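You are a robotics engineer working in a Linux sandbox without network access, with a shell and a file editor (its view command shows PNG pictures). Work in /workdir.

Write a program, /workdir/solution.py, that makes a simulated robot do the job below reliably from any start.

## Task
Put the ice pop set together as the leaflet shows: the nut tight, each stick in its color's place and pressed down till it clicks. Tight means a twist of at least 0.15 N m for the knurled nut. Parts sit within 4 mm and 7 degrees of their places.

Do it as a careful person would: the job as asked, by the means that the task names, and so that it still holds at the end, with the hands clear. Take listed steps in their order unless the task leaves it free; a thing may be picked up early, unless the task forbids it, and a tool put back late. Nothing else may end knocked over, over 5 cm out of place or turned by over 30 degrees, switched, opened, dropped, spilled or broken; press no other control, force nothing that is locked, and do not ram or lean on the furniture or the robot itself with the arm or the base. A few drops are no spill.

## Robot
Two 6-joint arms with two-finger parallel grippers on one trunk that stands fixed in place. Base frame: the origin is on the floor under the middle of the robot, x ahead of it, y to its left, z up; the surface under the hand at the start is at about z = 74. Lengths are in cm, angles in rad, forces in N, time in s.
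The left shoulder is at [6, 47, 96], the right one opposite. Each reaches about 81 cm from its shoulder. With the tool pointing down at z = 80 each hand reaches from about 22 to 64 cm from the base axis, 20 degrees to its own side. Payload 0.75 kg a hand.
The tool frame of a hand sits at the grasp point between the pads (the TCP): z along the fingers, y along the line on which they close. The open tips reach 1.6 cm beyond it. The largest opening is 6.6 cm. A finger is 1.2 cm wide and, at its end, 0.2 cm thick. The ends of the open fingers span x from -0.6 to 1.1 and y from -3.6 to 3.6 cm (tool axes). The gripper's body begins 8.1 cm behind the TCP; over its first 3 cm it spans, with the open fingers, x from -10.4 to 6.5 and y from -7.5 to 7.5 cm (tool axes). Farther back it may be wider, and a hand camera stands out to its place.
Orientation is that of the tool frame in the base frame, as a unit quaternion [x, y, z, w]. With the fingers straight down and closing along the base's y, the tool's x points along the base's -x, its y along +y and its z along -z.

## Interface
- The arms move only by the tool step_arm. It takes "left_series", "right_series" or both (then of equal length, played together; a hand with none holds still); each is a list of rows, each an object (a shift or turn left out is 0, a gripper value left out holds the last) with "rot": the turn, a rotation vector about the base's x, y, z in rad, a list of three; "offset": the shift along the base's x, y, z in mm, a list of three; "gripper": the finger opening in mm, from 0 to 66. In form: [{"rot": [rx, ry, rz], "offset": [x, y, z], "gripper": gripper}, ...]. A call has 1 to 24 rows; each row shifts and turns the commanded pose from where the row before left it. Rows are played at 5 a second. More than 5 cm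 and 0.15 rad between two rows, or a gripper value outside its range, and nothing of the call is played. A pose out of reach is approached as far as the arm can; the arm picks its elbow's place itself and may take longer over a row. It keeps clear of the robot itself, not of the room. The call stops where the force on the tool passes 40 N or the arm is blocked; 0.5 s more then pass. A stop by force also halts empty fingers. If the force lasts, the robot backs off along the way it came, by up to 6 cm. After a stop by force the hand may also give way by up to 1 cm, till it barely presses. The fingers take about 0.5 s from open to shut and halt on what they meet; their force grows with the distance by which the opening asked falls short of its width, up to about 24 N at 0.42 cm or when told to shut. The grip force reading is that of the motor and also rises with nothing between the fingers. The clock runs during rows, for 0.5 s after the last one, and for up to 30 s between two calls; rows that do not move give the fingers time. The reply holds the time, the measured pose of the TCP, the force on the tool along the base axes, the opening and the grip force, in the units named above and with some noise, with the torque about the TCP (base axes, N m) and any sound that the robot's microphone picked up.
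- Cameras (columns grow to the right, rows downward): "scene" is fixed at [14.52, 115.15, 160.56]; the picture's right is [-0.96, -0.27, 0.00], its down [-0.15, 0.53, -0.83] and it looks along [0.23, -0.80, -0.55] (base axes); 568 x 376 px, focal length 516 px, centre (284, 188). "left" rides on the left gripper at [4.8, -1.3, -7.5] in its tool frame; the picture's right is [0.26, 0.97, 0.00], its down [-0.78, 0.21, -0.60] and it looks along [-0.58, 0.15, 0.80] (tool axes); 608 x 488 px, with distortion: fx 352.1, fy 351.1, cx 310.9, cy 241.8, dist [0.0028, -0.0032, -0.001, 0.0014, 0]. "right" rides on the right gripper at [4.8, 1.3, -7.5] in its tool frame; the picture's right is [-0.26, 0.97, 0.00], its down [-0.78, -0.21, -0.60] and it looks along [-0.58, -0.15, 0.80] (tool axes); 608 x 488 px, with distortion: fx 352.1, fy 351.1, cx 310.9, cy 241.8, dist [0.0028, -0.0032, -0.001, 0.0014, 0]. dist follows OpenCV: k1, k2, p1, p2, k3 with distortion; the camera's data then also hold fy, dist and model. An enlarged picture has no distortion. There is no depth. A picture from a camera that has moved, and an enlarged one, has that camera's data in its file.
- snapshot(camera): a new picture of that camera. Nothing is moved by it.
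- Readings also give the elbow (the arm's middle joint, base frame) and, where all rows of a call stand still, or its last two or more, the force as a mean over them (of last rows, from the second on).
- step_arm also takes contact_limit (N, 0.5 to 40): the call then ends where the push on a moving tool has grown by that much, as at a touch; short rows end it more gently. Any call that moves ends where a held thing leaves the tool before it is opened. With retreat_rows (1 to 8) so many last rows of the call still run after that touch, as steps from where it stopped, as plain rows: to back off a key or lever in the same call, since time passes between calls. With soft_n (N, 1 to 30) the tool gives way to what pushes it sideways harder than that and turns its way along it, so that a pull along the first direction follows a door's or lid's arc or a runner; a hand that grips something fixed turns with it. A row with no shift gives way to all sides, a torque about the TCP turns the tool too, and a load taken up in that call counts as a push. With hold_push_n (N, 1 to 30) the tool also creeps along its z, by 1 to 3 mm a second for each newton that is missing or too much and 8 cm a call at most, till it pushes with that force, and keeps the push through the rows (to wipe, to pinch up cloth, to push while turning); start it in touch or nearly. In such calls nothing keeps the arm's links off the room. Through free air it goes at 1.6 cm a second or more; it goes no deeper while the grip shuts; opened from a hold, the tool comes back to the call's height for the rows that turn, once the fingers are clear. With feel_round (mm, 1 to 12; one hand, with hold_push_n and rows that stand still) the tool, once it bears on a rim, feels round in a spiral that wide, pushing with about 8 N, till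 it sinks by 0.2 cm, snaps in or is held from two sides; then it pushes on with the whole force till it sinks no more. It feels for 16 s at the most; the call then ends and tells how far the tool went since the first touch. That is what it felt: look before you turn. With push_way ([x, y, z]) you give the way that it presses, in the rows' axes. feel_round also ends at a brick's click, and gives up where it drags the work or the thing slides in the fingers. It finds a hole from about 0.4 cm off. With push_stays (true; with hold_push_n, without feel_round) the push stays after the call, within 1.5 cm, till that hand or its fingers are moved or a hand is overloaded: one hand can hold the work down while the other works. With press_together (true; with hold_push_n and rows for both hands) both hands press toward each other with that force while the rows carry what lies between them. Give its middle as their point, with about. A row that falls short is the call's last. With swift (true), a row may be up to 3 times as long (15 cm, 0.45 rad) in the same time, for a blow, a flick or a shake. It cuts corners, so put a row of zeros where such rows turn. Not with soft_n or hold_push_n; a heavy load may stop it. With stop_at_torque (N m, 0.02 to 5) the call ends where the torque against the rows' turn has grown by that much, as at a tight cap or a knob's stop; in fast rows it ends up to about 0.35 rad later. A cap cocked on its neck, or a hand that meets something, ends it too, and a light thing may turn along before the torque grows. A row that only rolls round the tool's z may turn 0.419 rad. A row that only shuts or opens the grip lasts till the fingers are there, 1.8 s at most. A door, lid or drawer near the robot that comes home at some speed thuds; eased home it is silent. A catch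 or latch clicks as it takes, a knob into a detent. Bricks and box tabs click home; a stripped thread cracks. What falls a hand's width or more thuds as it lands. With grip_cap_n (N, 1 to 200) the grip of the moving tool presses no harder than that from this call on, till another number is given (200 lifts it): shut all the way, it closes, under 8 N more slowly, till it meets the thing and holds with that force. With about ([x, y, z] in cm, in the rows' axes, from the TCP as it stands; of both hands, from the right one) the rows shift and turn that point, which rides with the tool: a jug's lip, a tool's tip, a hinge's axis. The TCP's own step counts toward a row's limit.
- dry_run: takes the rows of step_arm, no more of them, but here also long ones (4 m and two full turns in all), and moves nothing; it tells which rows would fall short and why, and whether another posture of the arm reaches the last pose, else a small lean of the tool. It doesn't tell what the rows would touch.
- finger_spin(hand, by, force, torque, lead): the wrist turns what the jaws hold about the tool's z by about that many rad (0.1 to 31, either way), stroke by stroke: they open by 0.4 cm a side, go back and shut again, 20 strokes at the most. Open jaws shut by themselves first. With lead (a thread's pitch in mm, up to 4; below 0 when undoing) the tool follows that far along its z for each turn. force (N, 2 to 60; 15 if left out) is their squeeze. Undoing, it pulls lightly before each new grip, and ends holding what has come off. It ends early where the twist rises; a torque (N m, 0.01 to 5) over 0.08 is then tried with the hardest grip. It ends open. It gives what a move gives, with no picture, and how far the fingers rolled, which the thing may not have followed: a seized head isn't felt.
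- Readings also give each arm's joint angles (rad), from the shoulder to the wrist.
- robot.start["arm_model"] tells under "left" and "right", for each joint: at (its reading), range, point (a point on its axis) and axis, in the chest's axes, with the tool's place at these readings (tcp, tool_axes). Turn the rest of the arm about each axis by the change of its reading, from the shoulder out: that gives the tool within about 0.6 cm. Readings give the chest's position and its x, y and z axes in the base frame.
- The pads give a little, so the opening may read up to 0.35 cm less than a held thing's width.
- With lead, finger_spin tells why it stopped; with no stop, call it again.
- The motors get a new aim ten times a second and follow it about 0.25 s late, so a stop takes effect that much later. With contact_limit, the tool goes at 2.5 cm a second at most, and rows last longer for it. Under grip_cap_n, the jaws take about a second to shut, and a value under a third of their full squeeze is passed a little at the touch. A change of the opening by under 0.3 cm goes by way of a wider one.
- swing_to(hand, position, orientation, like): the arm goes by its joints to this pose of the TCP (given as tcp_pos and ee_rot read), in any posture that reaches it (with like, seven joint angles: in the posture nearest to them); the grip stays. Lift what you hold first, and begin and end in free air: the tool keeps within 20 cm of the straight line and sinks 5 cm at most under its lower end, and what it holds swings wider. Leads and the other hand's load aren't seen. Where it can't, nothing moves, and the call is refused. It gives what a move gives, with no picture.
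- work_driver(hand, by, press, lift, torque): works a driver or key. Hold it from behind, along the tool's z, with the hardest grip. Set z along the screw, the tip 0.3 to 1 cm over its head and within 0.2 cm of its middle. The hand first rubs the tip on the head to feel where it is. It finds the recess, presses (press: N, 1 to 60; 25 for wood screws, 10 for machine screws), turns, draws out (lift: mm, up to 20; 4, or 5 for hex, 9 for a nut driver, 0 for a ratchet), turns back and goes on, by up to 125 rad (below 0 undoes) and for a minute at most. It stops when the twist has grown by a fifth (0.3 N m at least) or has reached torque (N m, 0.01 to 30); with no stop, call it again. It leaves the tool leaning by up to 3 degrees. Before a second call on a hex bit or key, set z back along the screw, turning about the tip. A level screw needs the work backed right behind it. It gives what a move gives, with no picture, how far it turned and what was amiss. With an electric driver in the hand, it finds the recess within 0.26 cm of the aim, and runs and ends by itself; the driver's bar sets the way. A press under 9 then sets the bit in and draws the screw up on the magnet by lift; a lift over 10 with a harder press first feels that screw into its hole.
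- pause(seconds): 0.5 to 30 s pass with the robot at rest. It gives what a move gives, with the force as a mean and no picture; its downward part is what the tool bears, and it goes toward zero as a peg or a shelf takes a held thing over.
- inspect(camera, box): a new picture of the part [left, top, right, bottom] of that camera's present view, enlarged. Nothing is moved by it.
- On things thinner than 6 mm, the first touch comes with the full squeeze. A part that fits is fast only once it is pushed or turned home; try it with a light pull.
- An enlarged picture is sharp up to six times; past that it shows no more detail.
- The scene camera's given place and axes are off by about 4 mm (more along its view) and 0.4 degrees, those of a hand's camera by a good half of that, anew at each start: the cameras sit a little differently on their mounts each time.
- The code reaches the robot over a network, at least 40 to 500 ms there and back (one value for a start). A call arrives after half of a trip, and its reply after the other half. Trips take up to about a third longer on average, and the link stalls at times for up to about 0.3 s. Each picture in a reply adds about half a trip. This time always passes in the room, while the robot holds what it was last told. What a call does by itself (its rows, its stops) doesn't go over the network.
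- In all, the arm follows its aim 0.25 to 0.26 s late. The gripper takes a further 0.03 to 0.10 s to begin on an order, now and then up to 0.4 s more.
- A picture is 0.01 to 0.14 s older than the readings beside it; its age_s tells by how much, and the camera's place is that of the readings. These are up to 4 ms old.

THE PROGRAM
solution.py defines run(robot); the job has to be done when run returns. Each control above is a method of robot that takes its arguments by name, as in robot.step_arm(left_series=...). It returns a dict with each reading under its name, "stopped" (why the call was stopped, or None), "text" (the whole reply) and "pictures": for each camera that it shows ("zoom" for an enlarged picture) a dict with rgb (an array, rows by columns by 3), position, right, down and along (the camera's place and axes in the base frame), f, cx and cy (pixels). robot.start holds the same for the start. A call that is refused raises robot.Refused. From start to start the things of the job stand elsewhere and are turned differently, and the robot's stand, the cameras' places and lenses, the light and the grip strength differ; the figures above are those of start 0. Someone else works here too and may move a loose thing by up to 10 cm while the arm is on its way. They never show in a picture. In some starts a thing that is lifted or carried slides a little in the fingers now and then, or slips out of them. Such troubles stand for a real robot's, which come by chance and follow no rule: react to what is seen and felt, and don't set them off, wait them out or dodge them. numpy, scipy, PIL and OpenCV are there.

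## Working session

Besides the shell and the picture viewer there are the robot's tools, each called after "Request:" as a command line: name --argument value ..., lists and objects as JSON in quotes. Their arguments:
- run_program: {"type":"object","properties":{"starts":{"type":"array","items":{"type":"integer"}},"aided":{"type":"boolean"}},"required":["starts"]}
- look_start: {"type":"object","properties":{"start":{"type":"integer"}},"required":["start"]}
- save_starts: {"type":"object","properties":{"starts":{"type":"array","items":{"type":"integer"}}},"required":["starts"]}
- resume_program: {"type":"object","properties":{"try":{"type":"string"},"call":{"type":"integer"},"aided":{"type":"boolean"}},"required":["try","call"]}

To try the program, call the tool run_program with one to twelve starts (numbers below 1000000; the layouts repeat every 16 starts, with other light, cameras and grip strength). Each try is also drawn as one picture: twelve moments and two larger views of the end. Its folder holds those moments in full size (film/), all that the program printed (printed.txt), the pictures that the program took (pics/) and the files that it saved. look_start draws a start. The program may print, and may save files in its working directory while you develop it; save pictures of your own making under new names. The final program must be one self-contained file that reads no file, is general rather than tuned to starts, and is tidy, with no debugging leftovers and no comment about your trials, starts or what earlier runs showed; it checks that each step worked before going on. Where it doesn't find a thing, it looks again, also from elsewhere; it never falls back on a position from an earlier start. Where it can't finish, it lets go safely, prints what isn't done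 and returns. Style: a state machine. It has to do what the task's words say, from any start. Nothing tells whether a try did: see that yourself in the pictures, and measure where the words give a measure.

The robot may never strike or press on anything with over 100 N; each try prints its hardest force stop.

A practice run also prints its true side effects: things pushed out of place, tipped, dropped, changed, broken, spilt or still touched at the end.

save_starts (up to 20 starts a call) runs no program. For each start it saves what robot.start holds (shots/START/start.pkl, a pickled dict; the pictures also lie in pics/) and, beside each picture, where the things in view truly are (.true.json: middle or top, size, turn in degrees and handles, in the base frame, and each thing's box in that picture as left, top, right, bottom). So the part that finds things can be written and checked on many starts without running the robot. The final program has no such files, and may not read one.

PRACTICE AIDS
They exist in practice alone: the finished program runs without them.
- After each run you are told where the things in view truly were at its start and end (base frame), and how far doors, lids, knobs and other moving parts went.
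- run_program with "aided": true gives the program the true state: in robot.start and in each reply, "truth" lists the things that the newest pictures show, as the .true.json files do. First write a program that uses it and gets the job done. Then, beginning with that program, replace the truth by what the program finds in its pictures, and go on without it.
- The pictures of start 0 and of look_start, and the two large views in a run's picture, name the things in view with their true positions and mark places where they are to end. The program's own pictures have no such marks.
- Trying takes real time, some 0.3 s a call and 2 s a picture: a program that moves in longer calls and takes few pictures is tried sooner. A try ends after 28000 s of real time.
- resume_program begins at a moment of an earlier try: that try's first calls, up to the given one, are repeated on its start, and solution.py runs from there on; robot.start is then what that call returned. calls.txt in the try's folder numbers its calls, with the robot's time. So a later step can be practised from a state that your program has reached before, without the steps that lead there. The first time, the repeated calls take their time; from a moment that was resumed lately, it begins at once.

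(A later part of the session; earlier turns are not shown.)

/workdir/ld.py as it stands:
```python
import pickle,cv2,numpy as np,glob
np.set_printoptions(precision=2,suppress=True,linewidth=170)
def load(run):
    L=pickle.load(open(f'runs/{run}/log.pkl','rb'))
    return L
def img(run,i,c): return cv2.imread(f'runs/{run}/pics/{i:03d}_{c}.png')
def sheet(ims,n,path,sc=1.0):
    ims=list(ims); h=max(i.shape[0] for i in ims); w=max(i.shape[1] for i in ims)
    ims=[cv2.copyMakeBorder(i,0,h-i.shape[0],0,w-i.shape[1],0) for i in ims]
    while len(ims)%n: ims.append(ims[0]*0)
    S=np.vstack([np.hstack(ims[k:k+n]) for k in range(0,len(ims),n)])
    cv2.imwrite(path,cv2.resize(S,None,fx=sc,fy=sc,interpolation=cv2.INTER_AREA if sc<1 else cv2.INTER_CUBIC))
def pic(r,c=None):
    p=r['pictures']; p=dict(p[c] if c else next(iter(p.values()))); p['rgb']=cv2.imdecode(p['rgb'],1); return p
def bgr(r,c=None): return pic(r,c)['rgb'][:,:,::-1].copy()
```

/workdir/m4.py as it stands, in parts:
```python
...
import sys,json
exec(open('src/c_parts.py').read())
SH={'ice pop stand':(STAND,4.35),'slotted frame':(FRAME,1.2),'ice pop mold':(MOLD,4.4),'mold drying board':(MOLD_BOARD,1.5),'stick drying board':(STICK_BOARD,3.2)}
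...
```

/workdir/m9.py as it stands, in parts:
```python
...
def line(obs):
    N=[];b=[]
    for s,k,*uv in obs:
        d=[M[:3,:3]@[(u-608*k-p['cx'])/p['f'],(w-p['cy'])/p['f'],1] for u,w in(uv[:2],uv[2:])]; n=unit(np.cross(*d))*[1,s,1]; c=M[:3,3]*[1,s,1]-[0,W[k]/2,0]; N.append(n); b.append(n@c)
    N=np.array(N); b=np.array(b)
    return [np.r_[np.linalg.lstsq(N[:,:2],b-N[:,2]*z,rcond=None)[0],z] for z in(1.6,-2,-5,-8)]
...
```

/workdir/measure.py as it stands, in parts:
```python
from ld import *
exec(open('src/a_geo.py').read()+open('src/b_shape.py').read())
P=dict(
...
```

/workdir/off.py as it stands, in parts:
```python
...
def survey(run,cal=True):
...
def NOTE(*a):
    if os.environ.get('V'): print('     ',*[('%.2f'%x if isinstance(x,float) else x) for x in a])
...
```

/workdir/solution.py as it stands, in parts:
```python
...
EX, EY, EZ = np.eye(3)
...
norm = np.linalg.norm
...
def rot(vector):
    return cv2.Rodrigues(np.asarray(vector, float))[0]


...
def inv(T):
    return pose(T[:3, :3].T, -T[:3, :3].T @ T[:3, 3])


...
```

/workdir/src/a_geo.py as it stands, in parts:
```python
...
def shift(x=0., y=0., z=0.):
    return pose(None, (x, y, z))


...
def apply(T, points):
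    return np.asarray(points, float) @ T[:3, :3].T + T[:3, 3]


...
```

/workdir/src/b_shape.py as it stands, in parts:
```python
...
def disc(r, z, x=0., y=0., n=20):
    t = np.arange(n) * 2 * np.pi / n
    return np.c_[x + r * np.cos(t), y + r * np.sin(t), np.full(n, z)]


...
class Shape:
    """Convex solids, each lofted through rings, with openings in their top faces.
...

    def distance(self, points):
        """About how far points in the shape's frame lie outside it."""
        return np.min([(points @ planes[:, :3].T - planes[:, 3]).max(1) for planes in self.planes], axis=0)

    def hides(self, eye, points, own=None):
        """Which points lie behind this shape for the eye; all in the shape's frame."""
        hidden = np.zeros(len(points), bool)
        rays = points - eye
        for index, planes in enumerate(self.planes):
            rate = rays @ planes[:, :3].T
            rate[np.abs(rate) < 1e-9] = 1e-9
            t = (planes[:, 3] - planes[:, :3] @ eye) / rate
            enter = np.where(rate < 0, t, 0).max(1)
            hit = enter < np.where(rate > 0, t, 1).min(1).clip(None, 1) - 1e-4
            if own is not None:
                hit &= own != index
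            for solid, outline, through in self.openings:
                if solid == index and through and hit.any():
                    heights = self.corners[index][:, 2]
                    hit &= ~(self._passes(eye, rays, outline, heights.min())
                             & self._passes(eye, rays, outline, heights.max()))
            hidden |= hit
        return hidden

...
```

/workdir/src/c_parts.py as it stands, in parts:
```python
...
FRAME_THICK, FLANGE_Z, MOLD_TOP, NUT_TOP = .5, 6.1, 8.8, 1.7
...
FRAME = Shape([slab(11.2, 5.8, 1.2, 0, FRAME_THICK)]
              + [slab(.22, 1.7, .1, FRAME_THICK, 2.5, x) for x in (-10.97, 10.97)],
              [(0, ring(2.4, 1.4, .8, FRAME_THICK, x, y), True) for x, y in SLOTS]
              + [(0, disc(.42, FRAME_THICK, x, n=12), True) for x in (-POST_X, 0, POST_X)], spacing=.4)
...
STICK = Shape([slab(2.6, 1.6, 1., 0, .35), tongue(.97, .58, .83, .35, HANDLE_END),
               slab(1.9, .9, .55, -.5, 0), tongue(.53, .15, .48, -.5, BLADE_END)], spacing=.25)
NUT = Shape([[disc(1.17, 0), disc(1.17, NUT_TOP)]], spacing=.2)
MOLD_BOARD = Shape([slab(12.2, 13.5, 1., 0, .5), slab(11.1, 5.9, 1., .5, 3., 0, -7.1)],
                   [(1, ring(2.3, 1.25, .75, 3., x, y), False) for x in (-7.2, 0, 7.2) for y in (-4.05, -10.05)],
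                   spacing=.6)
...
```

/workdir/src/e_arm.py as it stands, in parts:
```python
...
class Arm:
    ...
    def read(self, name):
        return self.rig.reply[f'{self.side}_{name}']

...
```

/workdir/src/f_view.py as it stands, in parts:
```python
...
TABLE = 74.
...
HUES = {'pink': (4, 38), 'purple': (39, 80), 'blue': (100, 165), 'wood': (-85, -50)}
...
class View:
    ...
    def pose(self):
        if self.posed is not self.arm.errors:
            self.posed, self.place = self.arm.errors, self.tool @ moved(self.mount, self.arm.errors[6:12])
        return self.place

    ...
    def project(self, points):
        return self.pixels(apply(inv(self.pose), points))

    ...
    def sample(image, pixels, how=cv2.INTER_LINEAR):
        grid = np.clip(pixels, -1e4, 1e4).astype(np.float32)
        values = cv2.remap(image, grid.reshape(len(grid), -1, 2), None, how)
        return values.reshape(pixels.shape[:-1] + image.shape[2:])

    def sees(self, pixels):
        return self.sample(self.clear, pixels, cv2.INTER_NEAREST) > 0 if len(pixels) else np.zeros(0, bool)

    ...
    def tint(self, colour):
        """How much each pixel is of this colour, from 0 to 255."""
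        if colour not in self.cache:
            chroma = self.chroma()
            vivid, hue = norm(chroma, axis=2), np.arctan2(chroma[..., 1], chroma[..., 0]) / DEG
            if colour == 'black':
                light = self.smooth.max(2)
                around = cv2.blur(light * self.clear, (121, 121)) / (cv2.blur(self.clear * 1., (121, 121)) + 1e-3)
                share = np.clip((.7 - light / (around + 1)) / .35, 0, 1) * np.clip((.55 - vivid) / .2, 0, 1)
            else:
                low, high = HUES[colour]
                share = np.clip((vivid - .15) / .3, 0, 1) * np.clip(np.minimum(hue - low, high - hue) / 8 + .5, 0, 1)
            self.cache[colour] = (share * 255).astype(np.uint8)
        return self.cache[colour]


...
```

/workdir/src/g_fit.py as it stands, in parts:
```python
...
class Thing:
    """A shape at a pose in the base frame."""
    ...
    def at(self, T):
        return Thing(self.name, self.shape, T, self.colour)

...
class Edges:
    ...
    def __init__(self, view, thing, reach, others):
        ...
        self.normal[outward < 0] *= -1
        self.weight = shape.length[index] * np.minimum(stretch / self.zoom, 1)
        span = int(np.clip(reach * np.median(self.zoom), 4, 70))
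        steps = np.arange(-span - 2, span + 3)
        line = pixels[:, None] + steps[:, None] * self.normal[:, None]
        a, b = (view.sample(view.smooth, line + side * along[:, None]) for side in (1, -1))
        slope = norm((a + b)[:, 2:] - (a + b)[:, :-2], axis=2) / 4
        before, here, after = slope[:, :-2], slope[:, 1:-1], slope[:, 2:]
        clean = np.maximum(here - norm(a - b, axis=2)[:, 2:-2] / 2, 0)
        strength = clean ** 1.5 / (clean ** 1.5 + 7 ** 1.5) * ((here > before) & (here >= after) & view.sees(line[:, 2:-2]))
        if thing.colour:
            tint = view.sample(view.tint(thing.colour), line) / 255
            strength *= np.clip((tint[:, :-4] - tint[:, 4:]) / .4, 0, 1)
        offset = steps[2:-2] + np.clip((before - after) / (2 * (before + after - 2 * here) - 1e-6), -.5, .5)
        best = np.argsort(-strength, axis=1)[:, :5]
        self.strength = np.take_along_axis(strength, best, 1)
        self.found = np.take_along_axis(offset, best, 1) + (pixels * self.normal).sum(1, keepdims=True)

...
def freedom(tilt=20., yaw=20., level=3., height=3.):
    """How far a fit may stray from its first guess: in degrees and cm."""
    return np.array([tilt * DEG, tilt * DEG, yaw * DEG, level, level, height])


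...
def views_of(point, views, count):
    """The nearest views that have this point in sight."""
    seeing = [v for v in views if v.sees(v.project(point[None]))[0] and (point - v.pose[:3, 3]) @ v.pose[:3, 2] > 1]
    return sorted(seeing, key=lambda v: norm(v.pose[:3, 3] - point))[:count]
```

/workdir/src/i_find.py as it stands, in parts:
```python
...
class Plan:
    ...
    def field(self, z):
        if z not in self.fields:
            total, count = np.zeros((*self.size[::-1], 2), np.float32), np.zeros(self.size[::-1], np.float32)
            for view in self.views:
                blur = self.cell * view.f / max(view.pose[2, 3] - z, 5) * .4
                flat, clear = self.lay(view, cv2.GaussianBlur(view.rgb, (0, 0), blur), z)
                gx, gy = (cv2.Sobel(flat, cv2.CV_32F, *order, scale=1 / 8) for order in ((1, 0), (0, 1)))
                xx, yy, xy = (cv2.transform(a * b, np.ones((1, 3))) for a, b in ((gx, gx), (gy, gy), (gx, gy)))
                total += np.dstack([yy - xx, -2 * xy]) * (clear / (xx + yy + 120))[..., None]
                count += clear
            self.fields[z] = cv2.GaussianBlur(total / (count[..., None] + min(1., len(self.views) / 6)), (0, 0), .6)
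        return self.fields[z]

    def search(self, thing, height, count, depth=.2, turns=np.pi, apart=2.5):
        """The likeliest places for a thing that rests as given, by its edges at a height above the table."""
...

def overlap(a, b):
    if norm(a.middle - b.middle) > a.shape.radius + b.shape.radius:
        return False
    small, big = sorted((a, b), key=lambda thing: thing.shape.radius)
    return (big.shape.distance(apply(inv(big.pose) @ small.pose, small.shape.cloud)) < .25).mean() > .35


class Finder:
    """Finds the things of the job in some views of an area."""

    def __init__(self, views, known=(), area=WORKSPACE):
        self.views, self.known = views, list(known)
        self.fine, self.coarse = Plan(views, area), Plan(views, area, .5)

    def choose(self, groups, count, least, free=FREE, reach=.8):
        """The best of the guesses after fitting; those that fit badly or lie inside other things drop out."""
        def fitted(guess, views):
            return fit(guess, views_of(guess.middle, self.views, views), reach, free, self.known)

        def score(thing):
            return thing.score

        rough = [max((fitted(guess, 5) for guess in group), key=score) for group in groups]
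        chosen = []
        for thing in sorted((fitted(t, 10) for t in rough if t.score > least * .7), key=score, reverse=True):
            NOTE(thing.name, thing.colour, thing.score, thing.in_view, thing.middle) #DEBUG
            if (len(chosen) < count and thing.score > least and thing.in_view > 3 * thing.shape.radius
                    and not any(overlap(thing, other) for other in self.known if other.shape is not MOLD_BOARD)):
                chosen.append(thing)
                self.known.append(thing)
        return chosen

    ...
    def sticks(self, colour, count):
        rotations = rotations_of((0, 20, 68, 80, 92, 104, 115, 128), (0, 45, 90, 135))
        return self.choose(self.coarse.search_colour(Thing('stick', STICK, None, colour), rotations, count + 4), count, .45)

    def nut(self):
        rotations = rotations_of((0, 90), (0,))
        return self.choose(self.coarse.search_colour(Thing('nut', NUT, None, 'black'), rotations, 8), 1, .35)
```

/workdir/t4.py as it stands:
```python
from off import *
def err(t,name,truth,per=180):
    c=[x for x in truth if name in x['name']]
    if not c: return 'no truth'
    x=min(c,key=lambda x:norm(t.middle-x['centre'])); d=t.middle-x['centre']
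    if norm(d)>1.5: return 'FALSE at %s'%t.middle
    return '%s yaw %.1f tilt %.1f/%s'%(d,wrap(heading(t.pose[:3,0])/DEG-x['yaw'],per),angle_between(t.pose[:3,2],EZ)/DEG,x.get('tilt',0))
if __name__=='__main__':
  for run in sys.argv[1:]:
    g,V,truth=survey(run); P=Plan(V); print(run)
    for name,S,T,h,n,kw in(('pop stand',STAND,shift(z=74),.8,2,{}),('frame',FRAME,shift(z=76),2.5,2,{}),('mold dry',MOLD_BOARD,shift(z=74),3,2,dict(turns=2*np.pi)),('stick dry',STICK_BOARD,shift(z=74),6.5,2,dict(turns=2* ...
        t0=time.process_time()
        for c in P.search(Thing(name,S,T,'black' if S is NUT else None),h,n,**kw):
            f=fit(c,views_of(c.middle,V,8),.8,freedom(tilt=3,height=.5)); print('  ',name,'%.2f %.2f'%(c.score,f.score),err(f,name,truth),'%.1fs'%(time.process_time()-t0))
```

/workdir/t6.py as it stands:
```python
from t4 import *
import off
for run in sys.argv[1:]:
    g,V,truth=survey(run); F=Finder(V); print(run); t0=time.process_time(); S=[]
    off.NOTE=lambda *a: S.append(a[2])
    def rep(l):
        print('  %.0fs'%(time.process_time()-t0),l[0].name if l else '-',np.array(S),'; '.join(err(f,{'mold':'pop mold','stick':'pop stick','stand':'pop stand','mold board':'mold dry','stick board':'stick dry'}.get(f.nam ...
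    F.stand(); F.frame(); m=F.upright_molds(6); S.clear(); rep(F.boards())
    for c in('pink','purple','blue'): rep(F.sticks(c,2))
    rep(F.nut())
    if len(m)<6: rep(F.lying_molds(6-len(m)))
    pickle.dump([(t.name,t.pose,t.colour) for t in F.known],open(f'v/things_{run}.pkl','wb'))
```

View /workdir/v/a.png

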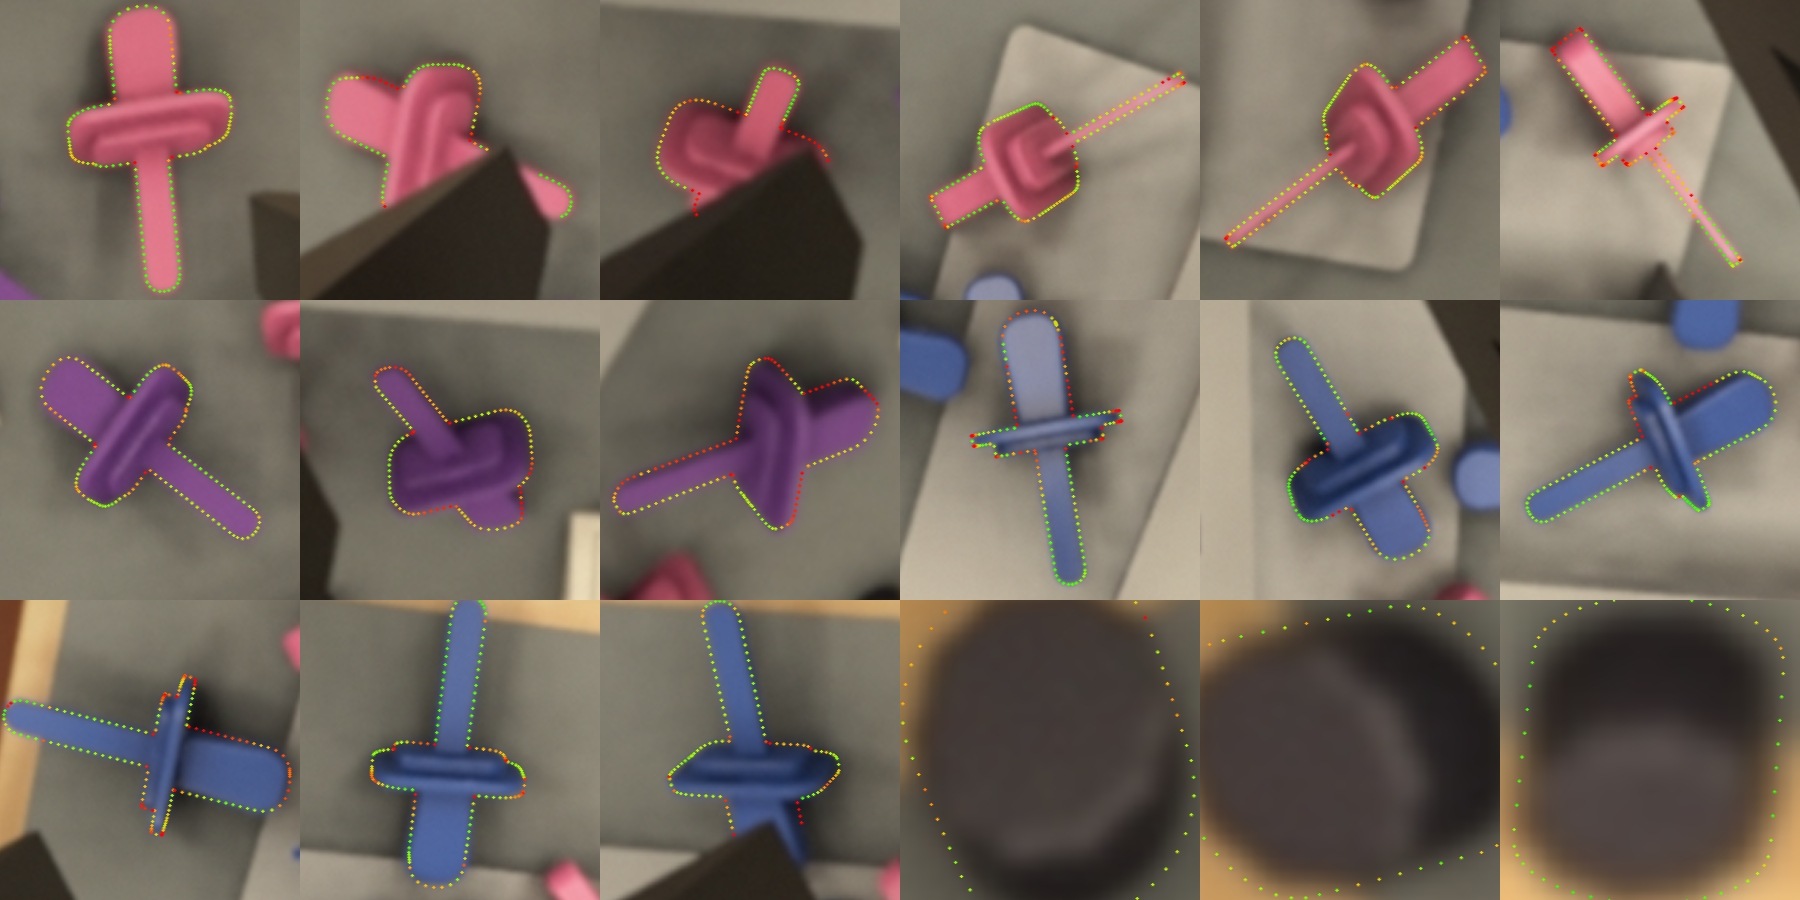

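```bash
cd /workdir; python - <<'E'
s=open('src/b_shape.py').read()
a=s.index('    def distance'); b=s.index('    def hides')
s=s[:a]+'''    def distance(self, points, hollow=False):
        """About how far points in the shape's frame lie outside it; if hollow, its openings count as outside."""
        each = [(points @ planes[:, :3].T - planes[:, 3]).max(1) for planes in self.planes]
        for solid, outline, _ in self.openings if hollow else ():
            low, high = outline[:, :2].min(0), outline[:, :2].max(0)
            each[solid] = np.maximum(each[solid], np.minimum(points[:, :2] - low, high - points[:, :2]).min(1))
        return np.min(each, axis=0)

'''+s[b:]
open('src/b_shape.py','w').write(s)
s=open('src/g_fit.py').read()
s=s.replace("""            strength *= np.clip((tint[:, :-4] - tint[:, 4:]) / .4, 0, 1)
""","""            inner, outer = ndimage.maximum_filter1d(tint, 3)[:, :-4], ndimage.minimum_filter1d(tint, 5)[:, 4:]
            strength *= np.clip((inner - outer) / .4, 0, 1)
""")
open('src/g_fit.py','w').write(s)
s=open('src/c_parts.py').read()
s=s.replace("NUT = Shape([[disc(1.17, 0), disc(1.17, NUT_TOP)]], spacing=.2)","NUT = Shape([[disc(1.05, 0), disc(1.17, .15), disc(1.17, 1.5), disc(1., NUT_TOP)]], spacing=.2)")
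open('src/c_parts.py','w').write(s)
s=open('src/i_find.py').read()
a=s.index('def overlap'); b=s.index('class Finder')
s=s[:a]+'''def can_rest(thing, others):
    """Whether a thing could lie like this: borne by something, and not sunk into anything."""
    points = apply(thing.pose, thing.shape.cloud)
    lowest = points[:, 2].min() - TABLE
    borne = lowest < .45 or thing.shape is FRAME
    for other in others:
        if norm(other.middle - thing.middle) < other.shape.radius + thing.shape.radius:
            upright = thing.pose[2, 2] > .9 and thing.shape not in (NUT, other.shape)
            gaps = other.shape.distance(apply(inv(other.pose), points), hollow=upright)
            if (gaps < -.3).mean() > .06 or (gaps < .15).mean() > (.6 if upright else .4):
                return False
            borne |= gaps.min() < .45
    return borne and lowest > -.45


'''+s[b:]
s=s.replace("and not any(overlap(thing, other) for other in self.known if other.shape is not MOLD_BOARD)","and can_rest(thing, self.known)")
s=s.replace("            NOTE(thing.name, thing.colour, thing.score, thing.in_view, thing.middle) #DEBUG","            if can_rest(thing, self.known): NOTE(thing.name, thing.colour, thing.score, thing.in_view, thing.middle) #DEBUG")
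s=s.replace("count + 4), count, .45)","count + 4), count, .42)").replace("rotations, 8), 1, .35)","rotations, 12), 1, .35,\n                           freedom(tilt=5))")
open('src/i_find.py','w').write(s)
E
export OMP_NUM_THREADS=1; python t6.py 010_start{1,3,0,2} >v/o1 & python t6.py 010_start{5,4,6,7} > v/o2; wait; cat v/o1 v/o2 | grep -v board | awk '/stick/ && !/FALSE/ {printf "%s ", substr($0, index($0,"["), index($0,"]")-index($0,"[")+1); next} {print}'
```

```text
010_start1
[0.63 0.6 ] [0.54 0.52] [0.62 0.59]   25s - [] 
010_start3
[0.75 0.57] [0.72 0.62] [0.6  0.57]   26s - [] 
  37s mold [0.68 0.38] [-0.09  0.03 -0.05] yaw 0.7 tilt 80.5/81
010_start0
[0.59 0.59] [0.57 0.53] [0.65 0.55]   27s - [] 
010_start2
[0.6  0.55] [0.64 0.55] [0.61 0.53]   27s nut [0.63 0.28] [-0.14  0.23  0.01] yaw -49.2 tilt 107.3/0
010_start5
[0.67 0.6 ] [0.57 0.52] [0.73 0.54]   25s - [] 
010_start4
[0.65 0.59] [0.48 0.4 ] [0.56 0.53]   26s nut [0.83 0.3 ] [ 0.08  0.49 -0.  ] yaw -20.5 tilt 5.5/0
010_start6
[0.69 0.62] [0.56 0.54] [0.67 0.59]   25s - [] 
010_start7
[0.58 0.56] [0.58 0.49] [0.63 0.53 0.3 ]   24s nut [0.7  0.33 0.26] [-0.13  0.21  0.06] yaw 25.9 tilt 1.4/0
  34s mold [0.55 0.35 0.33] [-0.26  0.12 -0.25] yaw 0.5 tilt 80.4/84
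```

```bash
cd /workdir; cat > t7.py <<'E'
from off import *
ims=[]
for i in (0,1,3,5,6):
    run=f'010_start{i}'; g,V,truth=survey(run); c=np.array([t for t in truth if 'nut' in t['name']][0]['centre'])
    for v in views_of(c,V,6):
        u=v.project(c); ims+= [cv2.getRectSubPix(v.rgb[:,:,::-1].copy(),(70,70),tuple(u)),cv2.cvtColor(cv2.getRectSubPix(v.tint('black'),(70,70),tuple(u)),cv2.COLOR_GRAY2BGR)]
sheet(ims,12,'v/a.png',1.5)
E
python t7.py
```

```text
(no output)
```

View /workdir/v/a.png

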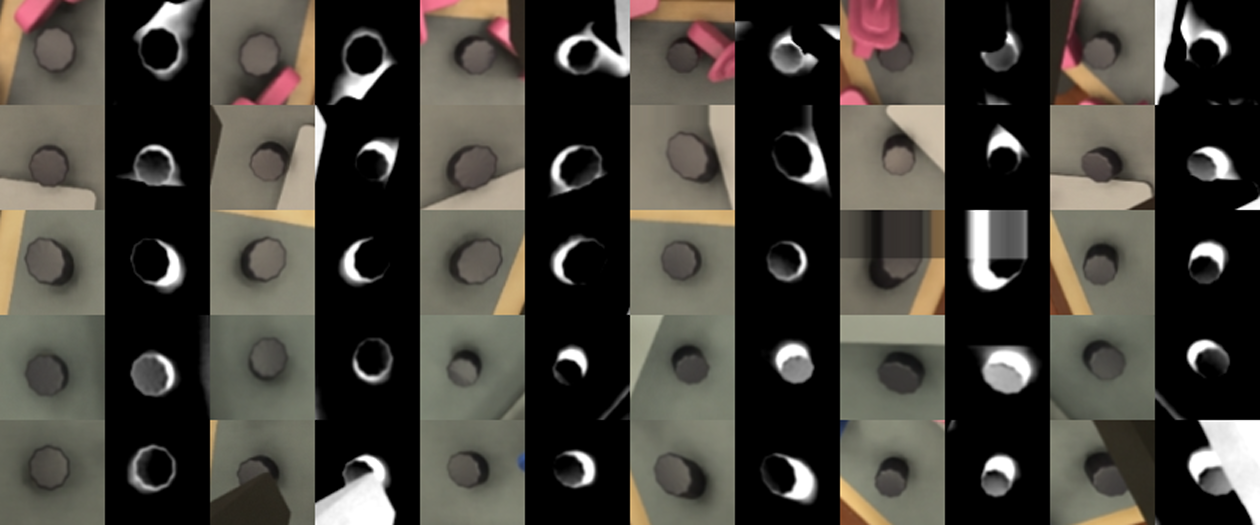

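```bash
cd /workdir; python - <<'E'
s=open('src/f_view.py').read()
a=s.index("            if colour == 'black'"); b=s.index("            self.cache[colour] =")
s=s[:a]+"""            low, high = HUES[colour]
            share = np.clip((vivid - .15) / .3, 0, 1) * np.clip(np.minimum(hue - low, high - hue) / 8 + .5, 0, 1)
"""+s[b:]
open('src/f_view.py','w').write(s)
s=open('src/g_fit.py').read()
s=s.replace("""        clean = np.maximum(here - norm(a - b, axis=2)[:, 2:-2] / 2, 0)
        strength = clean ** 1.5 / (clean ** 1.5 + 7 ** 1.5) * ((here > before) & (here >= after) & view.sees(line[:, 2:-2]))
""","""        clean = (np.maximum(here - norm(a - b, axis=2)[:, 2:-2] / 2, 0) / (3.5 if shape in (STICK, NUT) else 6)) ** 1.5
        strength = clean / (clean + 1) * ((here > before) & (here >= after) & view.sees(line[:, 2:-2]))
""")
open('src/g_fit.py','w').write(s)
s=open('src/c_parts.py').read()
s=s.replace("NUT = Shape([[disc(1.05, 0), disc(1.17, .15), disc(1.17, 1.5), disc(1., NUT_TOP)]], spacing=.2)","NUT = Shape([[disc(1.14, 0), disc(1.14, NUT_TOP)]], spacing=.2)")
open('src/c_parts.py','w').write(s)
s=open('src/i_find.py').read()
s=s.replace("xx + yy + 120","xx + yy + 50")
a=s.index("    def nut(self)")
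s=s[:a]+'''    def is_dark(self, point):
        """Whether a spot is without colour and no brighter than its pictures are on the whole."""
        seen = [(v.sample(v.smooth, v.project(point[None]))[0], v.smooth[v.clear > 0][::97].mean())
                for v in views_of(point, self.views, 6)]
        return bool(seen) and np.median([max(rgb.mean() / mean, np.ptp(rgb) / (.4 * rgb.max() + 1)) for rgb, mean in seen]) < 1

    def nut(self):
        for tilt, z, top, depth in ((0, .85, NUT_TOP + .1, .2), (np.pi / 2, 1.15, 1.5, 1.)):
            resting = Thing('nut', NUT, pose(rot(EY * tilt), EZ * (TABLE + z)) @ pose(None, -NUT.middle))
            guesses = [[guess] for guess in self.fine.search(resting, top, 60, depth, 2 * tilt + .01, 1.5)
                       if self.is_dark(guess.middle) and can_rest(guess.at(shift(z=.3) @ guess.pose), self.known)]
            found = self.choose(guesses[:8], 1, .45, freedom(tilt=3, height=.5))
            if found:
                return found
        return []


'''
open('src/i_find.py','w').write(s)
E
cat > r6.sh <<'E'
export OMP_NUM_THREADS=1; echo "$@" | xargs -n1 -P2 sh -c 'python t6.py $0 > v/o_$0'; for r in "$@"; do cat v/o_$r; done | grep -v board | awk '/stick/ && !/FALSE/ {printf "%s ", substr($0, index($0,"["), index($0,"]")-index($0,"[")+1); next} {print}'
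E
bash r6.sh 010_start{0..7}
```

```text
010_start0
[0.71 0.66] [0.69 0.64] [0.77 0.66 0.32]   26s nut [0.7  0.44 0.41 0.4  0.38] [0.15 0.08 0.01] yaw -85.4 tilt 1.7/0
010_start1
[0.74 0.67] [0.65 0.65] [0.69 0.66]   25s nut [0.72 0.41 0.39] [ 0.56 -0.15 -0.06] yaw -80.4 tilt 1.6/0
010_start2
[0.7  0.66] [0.75 0.65] [0.75 0.66]   27s nut [0.76] [-0.15  0.21 -0.05] yaw -71.9 tilt 4.3/0
010_start3
[0.83 0.66] [0.78 0.74] [0.69 0.68]   26s nut [0.77 0.32] [-0.14 -0.04 -0.01] yaw 42.4 tilt 1.8/0
  36s mold [0.7  0.38] [-0.09  0.03 -0.05] yaw 0.7 tilt 80.5/81
010_start4
[0.74 0.71] [0.62 0.48] [0.65 0.65]   27s nut [0.71] [ 0.09  0.48 -0.14] yaw 54.7 tilt 4.2/0
010_start5
[0.78 0.71] [0.67 0.66] [0.81 0.63]   26s nut [0.7] [ 0.39  0.42 -0.02] yaw 30.4 tilt 3.2/0
010_start6
[0.77 0.72] [0.67 0.66] [0.78 0.68]   26s nut [0.74] [-0.21 -0.23 -0.  ] yaw 81.5 tilt 1.9/0
010_start7
[0.69 0.64] [0.71 0.63] [0.74 0.66 0.37]   24s nut [0.81] [-0.14  0.2  -0.01] yaw 19.0 tilt 1.5/0
  35s mold [0.55 0.33 0.32] [-0.22  0.07 -0.25] yaw 0.8 tilt 79.1/84
```

Request:
run_program --starts '[8,9,10,11,12,13,14,15]' --aided true

```text
start 8: the program ran to its end; ended at 157 s after 85 calls; force stops 0; side effects: none; picture: runs/011_start8/film.png
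truly, at the start (base frame, cm): ice pop stand middle [52.6, 5.5, 78.3], turned -90.0 degrees; slotted frame middle [56.4, 34.0, 77.2], turned -90.0 degrees; ice pop mold middle [36.0, 18.6, 78.4], turned 2.0 degrees; ice pop mold middle [34.2, 32.5, 78.4], turned -96.0 degrees; ice pop mold middle [40.1, 12.5, 78.4], turned -95.0 degrees; ice pop mold middle [41.0, 50.8, 75.5], turned -7.0 degrees; ice pop mold middle [49.0, 51.9, 78.4], turned 66.0 degrees; ice pop mold middle [42.4, -0.1, 78.4], turned 104.0 degrees; knurled nut middle [34.2, -11.4, 74.8], turned 109.0 degrees; blue pop stick middle [65.3, -33.8, 75.8], turned -100.0 degrees; pink pop stick middle [38.3, -30.9, 76.8], turned -180.0 degrees; pink pop stick middle [61.5, -1.1, 76.7], turned -168.0 degrees; purple pop stick middle [68.5, -20.3, 76.8], turned -38.0 degrees; blue pop stick middle [44.0, -24.1, 77.3], turned -26.0 degrees; stick drying board middle [48.6, -22.0, 77.2], turned -90.0 degrees; mold drying board middle [49.6, 34.0, 75.5], turned -90.0 degrees
truly, at the end (base frame, cm): ice pop stand middle [52.6, 5.5, 78.3], turned -90.0 degrees; slotted frame middle [56.4, 34.0, 77.2], turned -90.0 degrees; ice pop mold middle [36.0, 18.6, 78.4], turned 2.0 degrees; ice pop mold middle [34.2, 32.5, 78.4], turned -96.0 degrees; ice pop mold middle [40.1, 12.5, 78.4], turned -95.0 degrees; ice pop mold middle [41.0, 50.8, 75.5], turned -7.0 degrees; ice pop mold middle [49.0, 51.9, 78.4], turned 66.0 degrees; ice pop mold middle [42.4, -0.1, 78.4], turned 104.0 degrees; blue pop stick middle [65.3, -33.8, 75.8], turned -100.0 degrees; purple pop stick middle [45.8, -40.7, 75.9], turned -16.0 degrees; pink pop stick middle [38.3, -30.9, 76.8], turned -180.0 degrees; pink pop stick middle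 [61.5, -1.1, 76.7], turned -168.0 degrees; purple pop stick middle [68.5, -20.3, 76.8], turned -38.0 degrees; blue pop stick middle [44.0, -24.1, 77.3], turned -26.0 degrees; purple t-shirt middle [43.9, -50.6, 77.0], its own corners (two of the hem, then the upper outer ends) [[38.3, -58.6, 74.2], [36.2, -41.1, 74.5], [43.1, -44.1, 74.1], [43.9, -52.9, 74.1]], the middle of its top edge [45.8, -43.2, 74.4], 19% lying open; stand pillar middle [61.6, 55.2, 78.9], turned -90.0 degrees

start 9: the program ran to its end; ended at 130 s after 85 calls; force stops 0; side effects: none; picture: runs/011_start9/film.png
truly, at the start (base frame, cm): ice pop stand middle [50.6, -6.4, 78.3], turned -90.0 degrees; slotted frame middle [57.6, 24.8, 77.2], turned -91.0 degrees; ice pop mold middle [38.5, 42.7, 75.5], turned 179.0 degrees; ice pop mold middle [32.8, 17.5, 78.4], turned -38.0 degrees; ice pop mold middle [35.5, 5.6, 78.4], turned -34.0 degrees; ice pop mold middle [47.0, 32.2, 78.9], turned -91.0 degrees; ice pop mold middle [61.2, 8.7, 78.4], turned -173.0 degrees; ice pop mold middle [38.4, -8.2, 78.4], turned 173.0 degrees; knurled nut middle [61.2, -18.5, 74.8], turned -92.0 degrees; blue pop stick middle [64.7, -14.9, 76.8], turned -78.0 degrees; purple pop stick middle [35.8, -19.0, 76.8], turned 108.0 degrees; pink pop stick middle [40.2, -13.4, 75.8], turned 144.0 degrees; pink pop stick middle [37.7, -40.9, 76.8], turned -69.0 degrees; purple pop stick middle [70.1, -33.4, 76.8], turned 10.0 degrees; blue pop stick middle [44.4, -29.9, 77.3], turned 61.0 degrees; stick drying board middle [48.6, -32.0, 77.2], turned -90.0 degrees
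truly, at the end (base frame, cm): ice pop stand middle [50.6, -6.4, 78.3], turned -90.0 degrees; slotted frame middle [57.6, 24.8, 77.2], turned -91.0 degrees; ice pop mold middle [32.8, 17.5, 78.4], turned -38.0 degrees; ice pop mold middle [35.5, 5.6, 78.4], turned -34.0 degrees; ice pop mold middle [47.0, 32.2, 78.9], turned -91.0 degrees; ice pop mold middle [61.2, 8.7, 78.4], turned -173.0 degrees; ice pop mold middle [38.4, -8.2, 78.4], turned 173.0 degrees; knurled nut middle [61.2, -18.5, 74.8], turned -92.0 degrees; blue pop stick middle [64.7, -14.9, 76.8], turned -78.0 degrees; purple pop stick middle [35.8, -19.0, 76.8], turned 108.0 degrees; pink pop stick middle [40.2, -13.4, 75.8], turned 144.0 degrees; pink pop stick middle [37.7, -40.9, 76.8], turned -69.0 degrees; purple pop stick middle [70.1, -33.4, 76.8], turned 10.0 degrees; blue pop stick middle [44.4, -29.9, 77.3], turned 61.0 degrees; purple t-shirt middle [43.9, -60.7, 77.1], its own corners (two of the hem, then the upper outer ends) [[38.3, -68.6, 74.2], [36.2, -51.2, 74.5], [43.0, -54.1, 74.1], [43.9, -62.8, 74.1]], the middle of its top edge [45.7, -53.2, 74.6], 19% lying open; stand pillar middle [61.6, 45.2, 78.9], turned -90.0 degrees

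start 10: the program ran to its end; ended at 157 s after 85 calls; force stops 0; side effects: none; picture: runs/011_start10/film.png
truly, at the start (base frame, cm): ice pop stand middle [46.9, -0.9, 78.3], turned -88.0 degrees; slotted frame middle [51.8, 28.3, 77.2], turned -90.0 degrees; ice pop mold middle [29.6, 18.4, 78.4], turned 78.0 degrees; ice pop mold middle [33.6, 3.9, 78.4], turned -69.0 degrees; ice pop mold middle [32.1, 11.3, 78.4], turned -84.0 degrees; ice pop mold middle [41.0, 35.6, 78.9], turned -90.0 degrees; ice pop mold middle [41.3, 49.5, 78.4], turned -98.0 degrees; ice pop mold middle [60.5, 1.3, 78.4], turned -99.0 degrees; knurled nut middle [41.3, -42.2, 74.8], turned 33.0 degrees; blue pop stick middle [30.5, -35.6, 76.8], turned -91.0 degrees; purple pop stick middle [31.5, -20.9, 76.8], turned -147.0 degrees; pink pop stick middle [60.6, -36.4, 76.8], turned -90.0 degrees; pink pop stick middle [58.2, -25.3, 75.8], turned -68.0 degrees; purple pop stick middle [59.9, -17.7, 75.8], turned -127.0 degrees; blue pop stick middle [36.1, -41.6, 75.4], turned 92.0 degrees; stick drying board middle [43.6, -27.0, 77.2], turned -90.0 degrees
truly, at the end (base frame, cm): ice pop stand middle [46.9, -0.9, 78.3], turned -88.0 degrees; slotted frame middle [51.8, 28.3, 77.2], turned -90.0 degrees; ice pop mold middle [29.6, 18.4, 78.4], turned 78.0 degrees; ice pop mold middle [33.6, 3.9, 78.4], turned -69.0 degrees; ice pop mold middle [32.1, 11.3, 78.4], turned -84.0 degrees; ice pop mold middle [41.0, 35.6, 78.9], turned -90.0 degrees; ice pop mold middle [41.3, 49.5, 78.4], turned -98.0 degrees; ice pop mold middle [60.5, 1.3, 78.4], turned -99.0 degrees; knurled nut middle [41.3, -42.2, 74.8], turned 33.0 degrees; purple pop stick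 middle [31.5, -20.9, 76.8], turned -147.0 degrees; pink pop stick middle [60.6, -36.4, 76.8], turned -90.0 degrees; pink pop stick middle [58.2, -25.3, 75.8], turned -68.0 degrees; purple pop stick middle [59.9, -17.7, 75.8], turned -127.0 degrees; purple t-shirt middle [38.9, -55.7, 77.1], its own corners (two of the hem, then the upper outer ends) [[33.3, -63.6, 74.2], [31.1, -46.2, 74.5], [38.0, -49.1, 74.1], [38.9, -57.9, 74.1]], the middle of its top edge [40.7, -48.2, 74.6], 19% lying open; pink ice cream ball middle [57.6, 59.0, 77.1], turned -20.0 degrees; stand pillar middle [56.6, 50.2, 78.9], turned -90.0 degrees

start 11: the program ran to its end; ended at 130 s after 85 calls; force stops 0; side effects: none; picture: runs/011_start11/film.png
truly, at the start (base frame, cm): ice pop stand middle [47.6, 5.5, 78.3], turned -90.0 degrees; slotted frame middle [51.4, 34.0, 77.2], turned -90.0 degrees; ice pop mold middle [32.4, 18.6, 78.4], turned -139.0 degrees; ice pop mold middle [29.8, 2.9, 78.4], turned -124.0 degrees; ice pop mold middle [38.9, 54.7, 78.4], turned -96.0 degrees; ice pop mold middle [58.6, 16.8, 78.4], turned 28.0 degrees; ice pop mold middle [28.8, 38.0, 78.4], turned 68.0 degrees; ice pop mold middle [40.6, 26.8, 78.9], turned -90.0 degrees; knurled nut middle [38.5, -27.9, 75.3], turned 116.0 degrees; blue pop stick middle [40.9, -9.2, 75.8], turned -116.0 degrees; purple pop stick middle [33.7, -18.9, 75.8], turned -90.0 degrees; pink pop stick middle [33.7, -4.1, 76.8], turned 40.0 degrees; pink pop stick middle [28.7, 10.6, 76.8], turned 179.0 degrees; purple pop stick middle [61.8, -12.8, 76.8], turned -74.0 degrees; blue pop stick middle [30.1, -10.8, 76.8], turned 78.0 degrees; stick drying board middle [43.9, -23.0, 77.2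], turned -80.0 degrees
truly, at the end (base frame, cm): ice pop stand middle [47.6, 5.5, 78.3], turned -90.0 degrees; slotted frame middle [51.4, 34.0, 77.2], turned -90.0 degrees; ice pop mold middle [32.4, 18.6, 78.4], turned -139.0 degrees; ice pop mold middle [29.8, 2.9, 78.4], turned -124.0 degrees; ice pop mold middle [38.9, 54.7, 78.4], turned -96.0 degrees; ice pop mold middle [58.6, 16.8, 78.4], turned 28.0 degrees; ice pop mold middle [28.8, 38.0, 78.4], turned 68.0 degrees; ice pop mold middle [40.6, 26.8, 78.9], turned -90.0 degrees; blue pop stick middle [40.9, -9.2, 75.8], turned -116.0 degrees; purple pop stick middle [33.7, -18.9, 75.8], turned -90.0 degrees; pink pop stick middle [33.7, -4.1, 76.8], turned 40.0 degrees; pink pop stick middle [28.7, 10.6, 76.8], turned 179.0 degrees; blue pop stick middle [30.1, -10.8, 76.8], turned 78.0 degrees; purple t-shirt middle [38.9, -50.7, 77.1], its own corners (two of the hem, then the upper outer ends) [[33.3, -58.6, 74.2], [31.1, -41.2, 74.5], [38.0, -44.1, 74.1], [38.9, -52.8, 74.1]], the middle of its top edge [40.7, -43.2, 74.6], 19% lying open; stand pillar middle [56.6, 55.2, 78.9], turned -90.0 degrees; pink ice cream ball middle [57.6, 64.0, 77.1], turned -20.0 degrees

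start 12: the program ran to its end; ended at 133 s after 85 calls; force stops 0; side effects: none; picture: runs/011_start12/film.png
truly, at the start (base frame, cm): ice pop stand middle [56.2, 14.3, 78.3], turned -125.0 degrees; slotted frame middle [56.4, 44.0, 77.2], turned -90.0 degrees; ice pop mold middle [45.0, 61.2, 75.5], turned 18.0 degrees; ice pop mold middle [33.8, 38.7, 78.4], turned -64.0 degrees; ice pop mold middle [35.6, 63.9, 78.4], turned -171.0 degrees; ice pop mold middle [37.7, 21.2, 78.4], turned -30.0 degrees; ice pop mold middle [32.3, 30.4, 78.4], turned -74.0 degrees; ice pop mold middle [32.7, 49.2, 78.4], turned -92.0 degrees; knurled nut middle [38.5, -23.8, 74.8], turned 174.0 degrees; blue pop stick middle [36.0, 10.2, 76.8], turned 116.0 degrees; purple pop stick middle [32.1, -2.9, 76.8], turned -91.0 degrees; pink pop stick middle [45.6, -11.2, 76.3], turned 106.0 degrees; pink pop stick middle [68.4, -24.8, 76.8], turned -14.0 degrees; purple pop stick middle [51.4, -23.3, 80.3], turned -135.0 degrees; blue pop stick middle [67.9, -10.9, 76.8], turned 28.0 degrees; stick drying board middle [48.6, -12.0, 77.2], turned -90.0 degrees
truly, at the end (base frame, cm): ice pop stand middle [56.2, 14.3, 78.3], turned -125.0 degrees; slotted frame middle [56.4, 44.0, 77.2], turned -90.0 degrees; ice pop mold middle [45.0, 61.2, 75.5], turned 18.0 degrees; ice pop mold middle [33.8, 38.7, 78.4], turned -64.0 degrees; ice pop mold middle [35.6, 63.9, 78.4], turned -171.0 degrees; ice pop mold middle [37.7, 21.2, 78.4], turned -30.0 degrees; ice pop mold middle [32.3, 30.4, 78.4], turned -74.0 degrees; ice pop mold middle [32.7, 49.2, 78.4], turned -92.0 degrees; knurled nut middle [38.5, -23.8, 74.8], turned 174.0 degrees; blue pop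 stick middle [36.0, 10.2, 76.8], turned 116.0 degrees; purple pop stick middle [32.1, -2.9, 76.8], turned -91.0 degrees; pink pop stick middle [45.6, -11.2, 76.3], turned 106.0 degrees; pink pop stick middle [68.4, -24.8, 76.8], turned -14.0 degrees; purple pop stick middle [51.4, -23.3, 80.3], turned -135.0 degrees; blue pop stick middle [67.9, -10.9, 76.8], turned 28.0 degrees; mold drying board middle [49.6, 44.0, 75.5], turned -90.0 degrees

start 13: the program ran to its end; ended at 141 s after 85 calls; force stops 0; side effects: none; picture: runs/011_start13/film.png
truly, at the start (base frame, cm): ice pop stand middle [40.1, 6.6, 78.3], turned -107.0 degrees; slotted frame middle [51.4, 34.0, 77.2], turned -90.0 degrees; ice pop mold middle [28.4, 39.1, 78.4], turned 78.0 degrees; ice pop mold middle [34.6, 34.0, 78.9], turned -90.0 degrees; ice pop mold middle [28.6, 23.6, 78.4], turned 16.0 degrees; ice pop mold middle [34.7, 51.2, 78.4], turned 63.0 degrees; ice pop mold middle [40.6, 34.0, 78.9], turned -90.0 degrees; ice pop mold middle [59.7, 9.9, 78.4], turned 136.0 degrees; knurled nut middle [32.3, -19.8, 74.8], turned 147.0 degrees; blue pop stick middle [58.6, -7.4, 76.8], turned 90.0 degrees; purple pop stick middle [59.9, 0.3, 76.8], turned -22.0 degrees; pink pop stick middle [36.7, -41.0, 75.6], turned 67.0 degrees; pink pop stick middle [68.2, -22.1, 76.8], turned -6.0 degrees; purple pop stick middle [35.7, -23.7, 76.4], turned -88.0 degrees; blue pop stick middle [35.2, -6.6, 76.7], turned 102.0 degrees; stick drying board middle [44.2, -20.3, 77.2], turned -88.0 degrees
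truly, at the end (base frame, cm): ice pop stand middle [40.1, 6.6, 78.3], turned -107.0 degrees; slotted frame middle [51.4, 34.0, 77.2], turned -90.0 degrees; ice pop mold middle [28.4, 39.1, 78.4], turned 78.0 degrees; ice pop mold middle [34.6, 34.0, 78.9], turned -90.0 degrees; ice pop mold middle [28.6, 23.6, 78.4], turned 16.0 degrees; ice pop mold middle [34.7, 51.2, 78.4], turned 63.0 degrees; ice pop mold middle [40.6, 34.0, 78.9], turned -90.0 degrees; ice pop mold middle [59.7, 9.9, 78.4], turned 136.0 degrees; knurled nut middle [32.3, -19.8, 74.8], turned 147.0 degrees; blue pop stick middle [58.6, -7.4, 76.8], turned 90.0 degrees; purple pop stick middle [59.9, 0.3, 76.8], turned -22.0 degrees; pink pop stick middle [36.7, -41.0, 75.6], turned 67.0 degrees; pink pop stick middle [68.2, -22.1, 76.8], turned -6.0 degrees; purple pop stick middle [35.7, -23.7, 76.4], turned -88.0 degrees; purple t-shirt middle [38.9, -50.6, 77.0], its own corners (two of the hem, then the upper outer ends) [[33.3, -58.6, 74.2], [31.1, -41.2, 74.5], [38.1, -44.1, 74.1], [38.9, -52.8, 74.1]], the middle of its top edge [40.7, -43.6, 74.2], 19% lying open; stand pillar middle [56.6, 55.2, 78.9], turned -90.0 degrees

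start 14: the program ran to its end; ended at 148 s after 85 calls; force stops 0; side effects: none; picture: runs/011_start14/film.png
truly, at the start (base frame, cm): ice pop stand middle [57.6, 0.5, 78.3], turned -90.0 degrees; slotted frame middle [61.4, 29.0, 77.2], turned -90.0 degrees; ice pop mold middle [37.9, 36.6, 78.4], turned -1.0 degrees; ice pop mold middle [42.7, 46.0, 78.4], turned 145.0 degrees; ice pop mold middle [36.8, 25.9, 78.4], turned 87.0 degrees; ice pop mold middle [58.4, 49.6, 78.4], turned -87.0 degrees; ice pop mold middle [40.7, 11.8, 78.4], turned 61.0 degrees; ice pop mold middle [73.5, 27.2, 78.4], turned -120.0 degrees; knurled nut middle [74.3, -26.5, 74.8], turned 157.0 degrees; blue pop stick middle [39.7, -20.2, 76.8], turned 81.0 degrees; purple pop stick middle [66.3, -13.3, 76.8], turned -95.0 degrees; pink pop stick middle [48.5, 1.2, 75.6], turned 121.0 degrees; pink pop stick middle [50.0, -31.3, 76.3], turned 5.0 degrees; purple pop stick middle [43.3, -28.6, 75.8], turned -101.0 degrees; blue pop stick middle [42.0, -6.2, 76.8], turned 88.0 degrees; mold drying board middle [54.6, 29.0, 75.5], turned -90.0 degrees
truly, at the end (base frame, cm): ice pop stand middle [57.6, 0.5, 78.3], turned -90.0 degrees; slotted frame middle [61.4, 29.0, 77.2], turned -90.0 degrees; ice pop mold middle [37.9, 36.6, 78.4], turned -1.0 degrees; ice pop mold middle [36.8, 25.9, 78.4], turned 87.0 degrees; ice pop mold middle [58.4, 49.6, 78.4], turned -87.0 degrees; ice pop mold middle [40.7, 11.8, 78.4], turned 61.0 degrees; ice pop mold middle [73.5, 27.2, 78.4], turned -120.0 degrees; knurled nut middle [74.3, -26.5, 74.8], turned 157.0 degrees; blue pop stick middle [39.7, -20.2, 76.8], turned 81.0 degrees; purple pop stick middle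 [66.3, -13.3, 76.8], turned -95.0 degrees; pink pop stick middle [48.5, 1.2, 75.6], turned 121.0 degrees; pink pop stick middle [50.0, -31.3, 76.3], turned 5.0 degrees; purple pop stick middle [43.3, -28.6, 75.8], turned -101.0 degrees; blue pop stick middle [42.0, -6.2, 76.8], turned 88.0 degrees; purple t-shirt middle [48.9, -55.7, 77.1], its own corners (two of the hem, then the upper outer ends) [[43.3, -63.6, 74.2], [41.1, -46.2, 74.5], [48.0, -49.1, 74.1], [48.9, -57.9, 74.1]], the middle of its top edge [50.6, -48.3, 74.6], 19% lying open; pink ice cream ball middle [67.6, 59.0, 77.1], turned -20.0 degrees

start 15: the program ran to its end; ended at 132 s after 85 calls; force stops 0; side effects: none; picture: runs/011_start15/film.png
truly, at the start (base frame, cm): ice pop stand middle [55.7, -2.5, 78.3], turned -5.0 degrees; slotted frame middle [56.4, 19.0, 77.2], turned -90.0 degrees; ice pop mold middle [34.0, 28.1, 78.4], turned -178.0 degrees; ice pop mold middle [34.7, -14.4, 78.4], turned -117.0 degrees; ice pop mold middle [57.5, -20.0, 78.4], turned 170.0 degrees; ice pop mold middle [32.8, 19.7, 78.4], turned -134.0 degrees; ice pop mold middle [32.6, 11.0, 78.4], turned 95.0 degrees; ice pop mold middle [38.7, 36.8, 78.4], turned 38.0 degrees; knurled nut middle [40.8, -16.3, 74.8], turned 88.0 degrees; blue pop stick middle [62.8, -36.3, 75.8], turned 85.0 degrees; purple pop stick middle [40.1, -22.7, 76.8], turned 69.0 degrees; pink pop stick middle [37.4, -53.1, 76.8], turned -166.0 degrees; pink pop stick middle [35.9, 4.9, 76.8], turned 122.0 degrees; purple pop stick middle [36.9, -19.5, 76.8], turned 72.0 degrees; blue pop stick middle [70.3, -38.6, 75.8], turned 12.0 degrees; mold drying board middle [49.6, 19.0, 75.5], turned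 -90.0 degrees
truly, at the end (base frame, cm): ice pop stand middle [55.7, -2.5, 78.3], turned -5.0 degrees; slotted frame middle [56.4, 19.0, 77.2], turned -90.0 degrees; ice pop mold middle [34.0, 28.1, 78.4], turned -178.0 degrees; ice pop mold middle [57.5, -20.0, 78.4], turned 170.0 degrees; ice pop mold middle [32.8, 19.7, 78.4], turned -134.0 degrees; ice pop mold middle [32.6, 11.0, 78.4], turned 95.0 degrees; ice pop mold middle [38.7, 36.8, 78.4], turned 38.0 degrees; pink pop stick middle [37.4, -53.1, 76.8], turned -166.0 degrees; pink pop stick middle [35.9, 4.9, 76.8], turned 122.0 degrees; purple t-shirt middle [43.9, -65.7, 77.1], its own corners (two of the hem, then the upper outer ends) [[38.3, -73.6, 74.2], [36.1, -56.2, 74.5], [43.0, -59.1, 74.1], [43.9, -67.9, 74.1]], the middle of its top edge [45.6, -58.3, 74.6], 19% lying open; stick drying board middle [48.0, -36.2, 77.2], turned -90.0 degrees; pink ice cream ball middle [62.6, 49.0, 77.1], turned -20.0 degrees; stand pillar middle [61.6, 40.2, 78.9], turned -90.0 degrees
```

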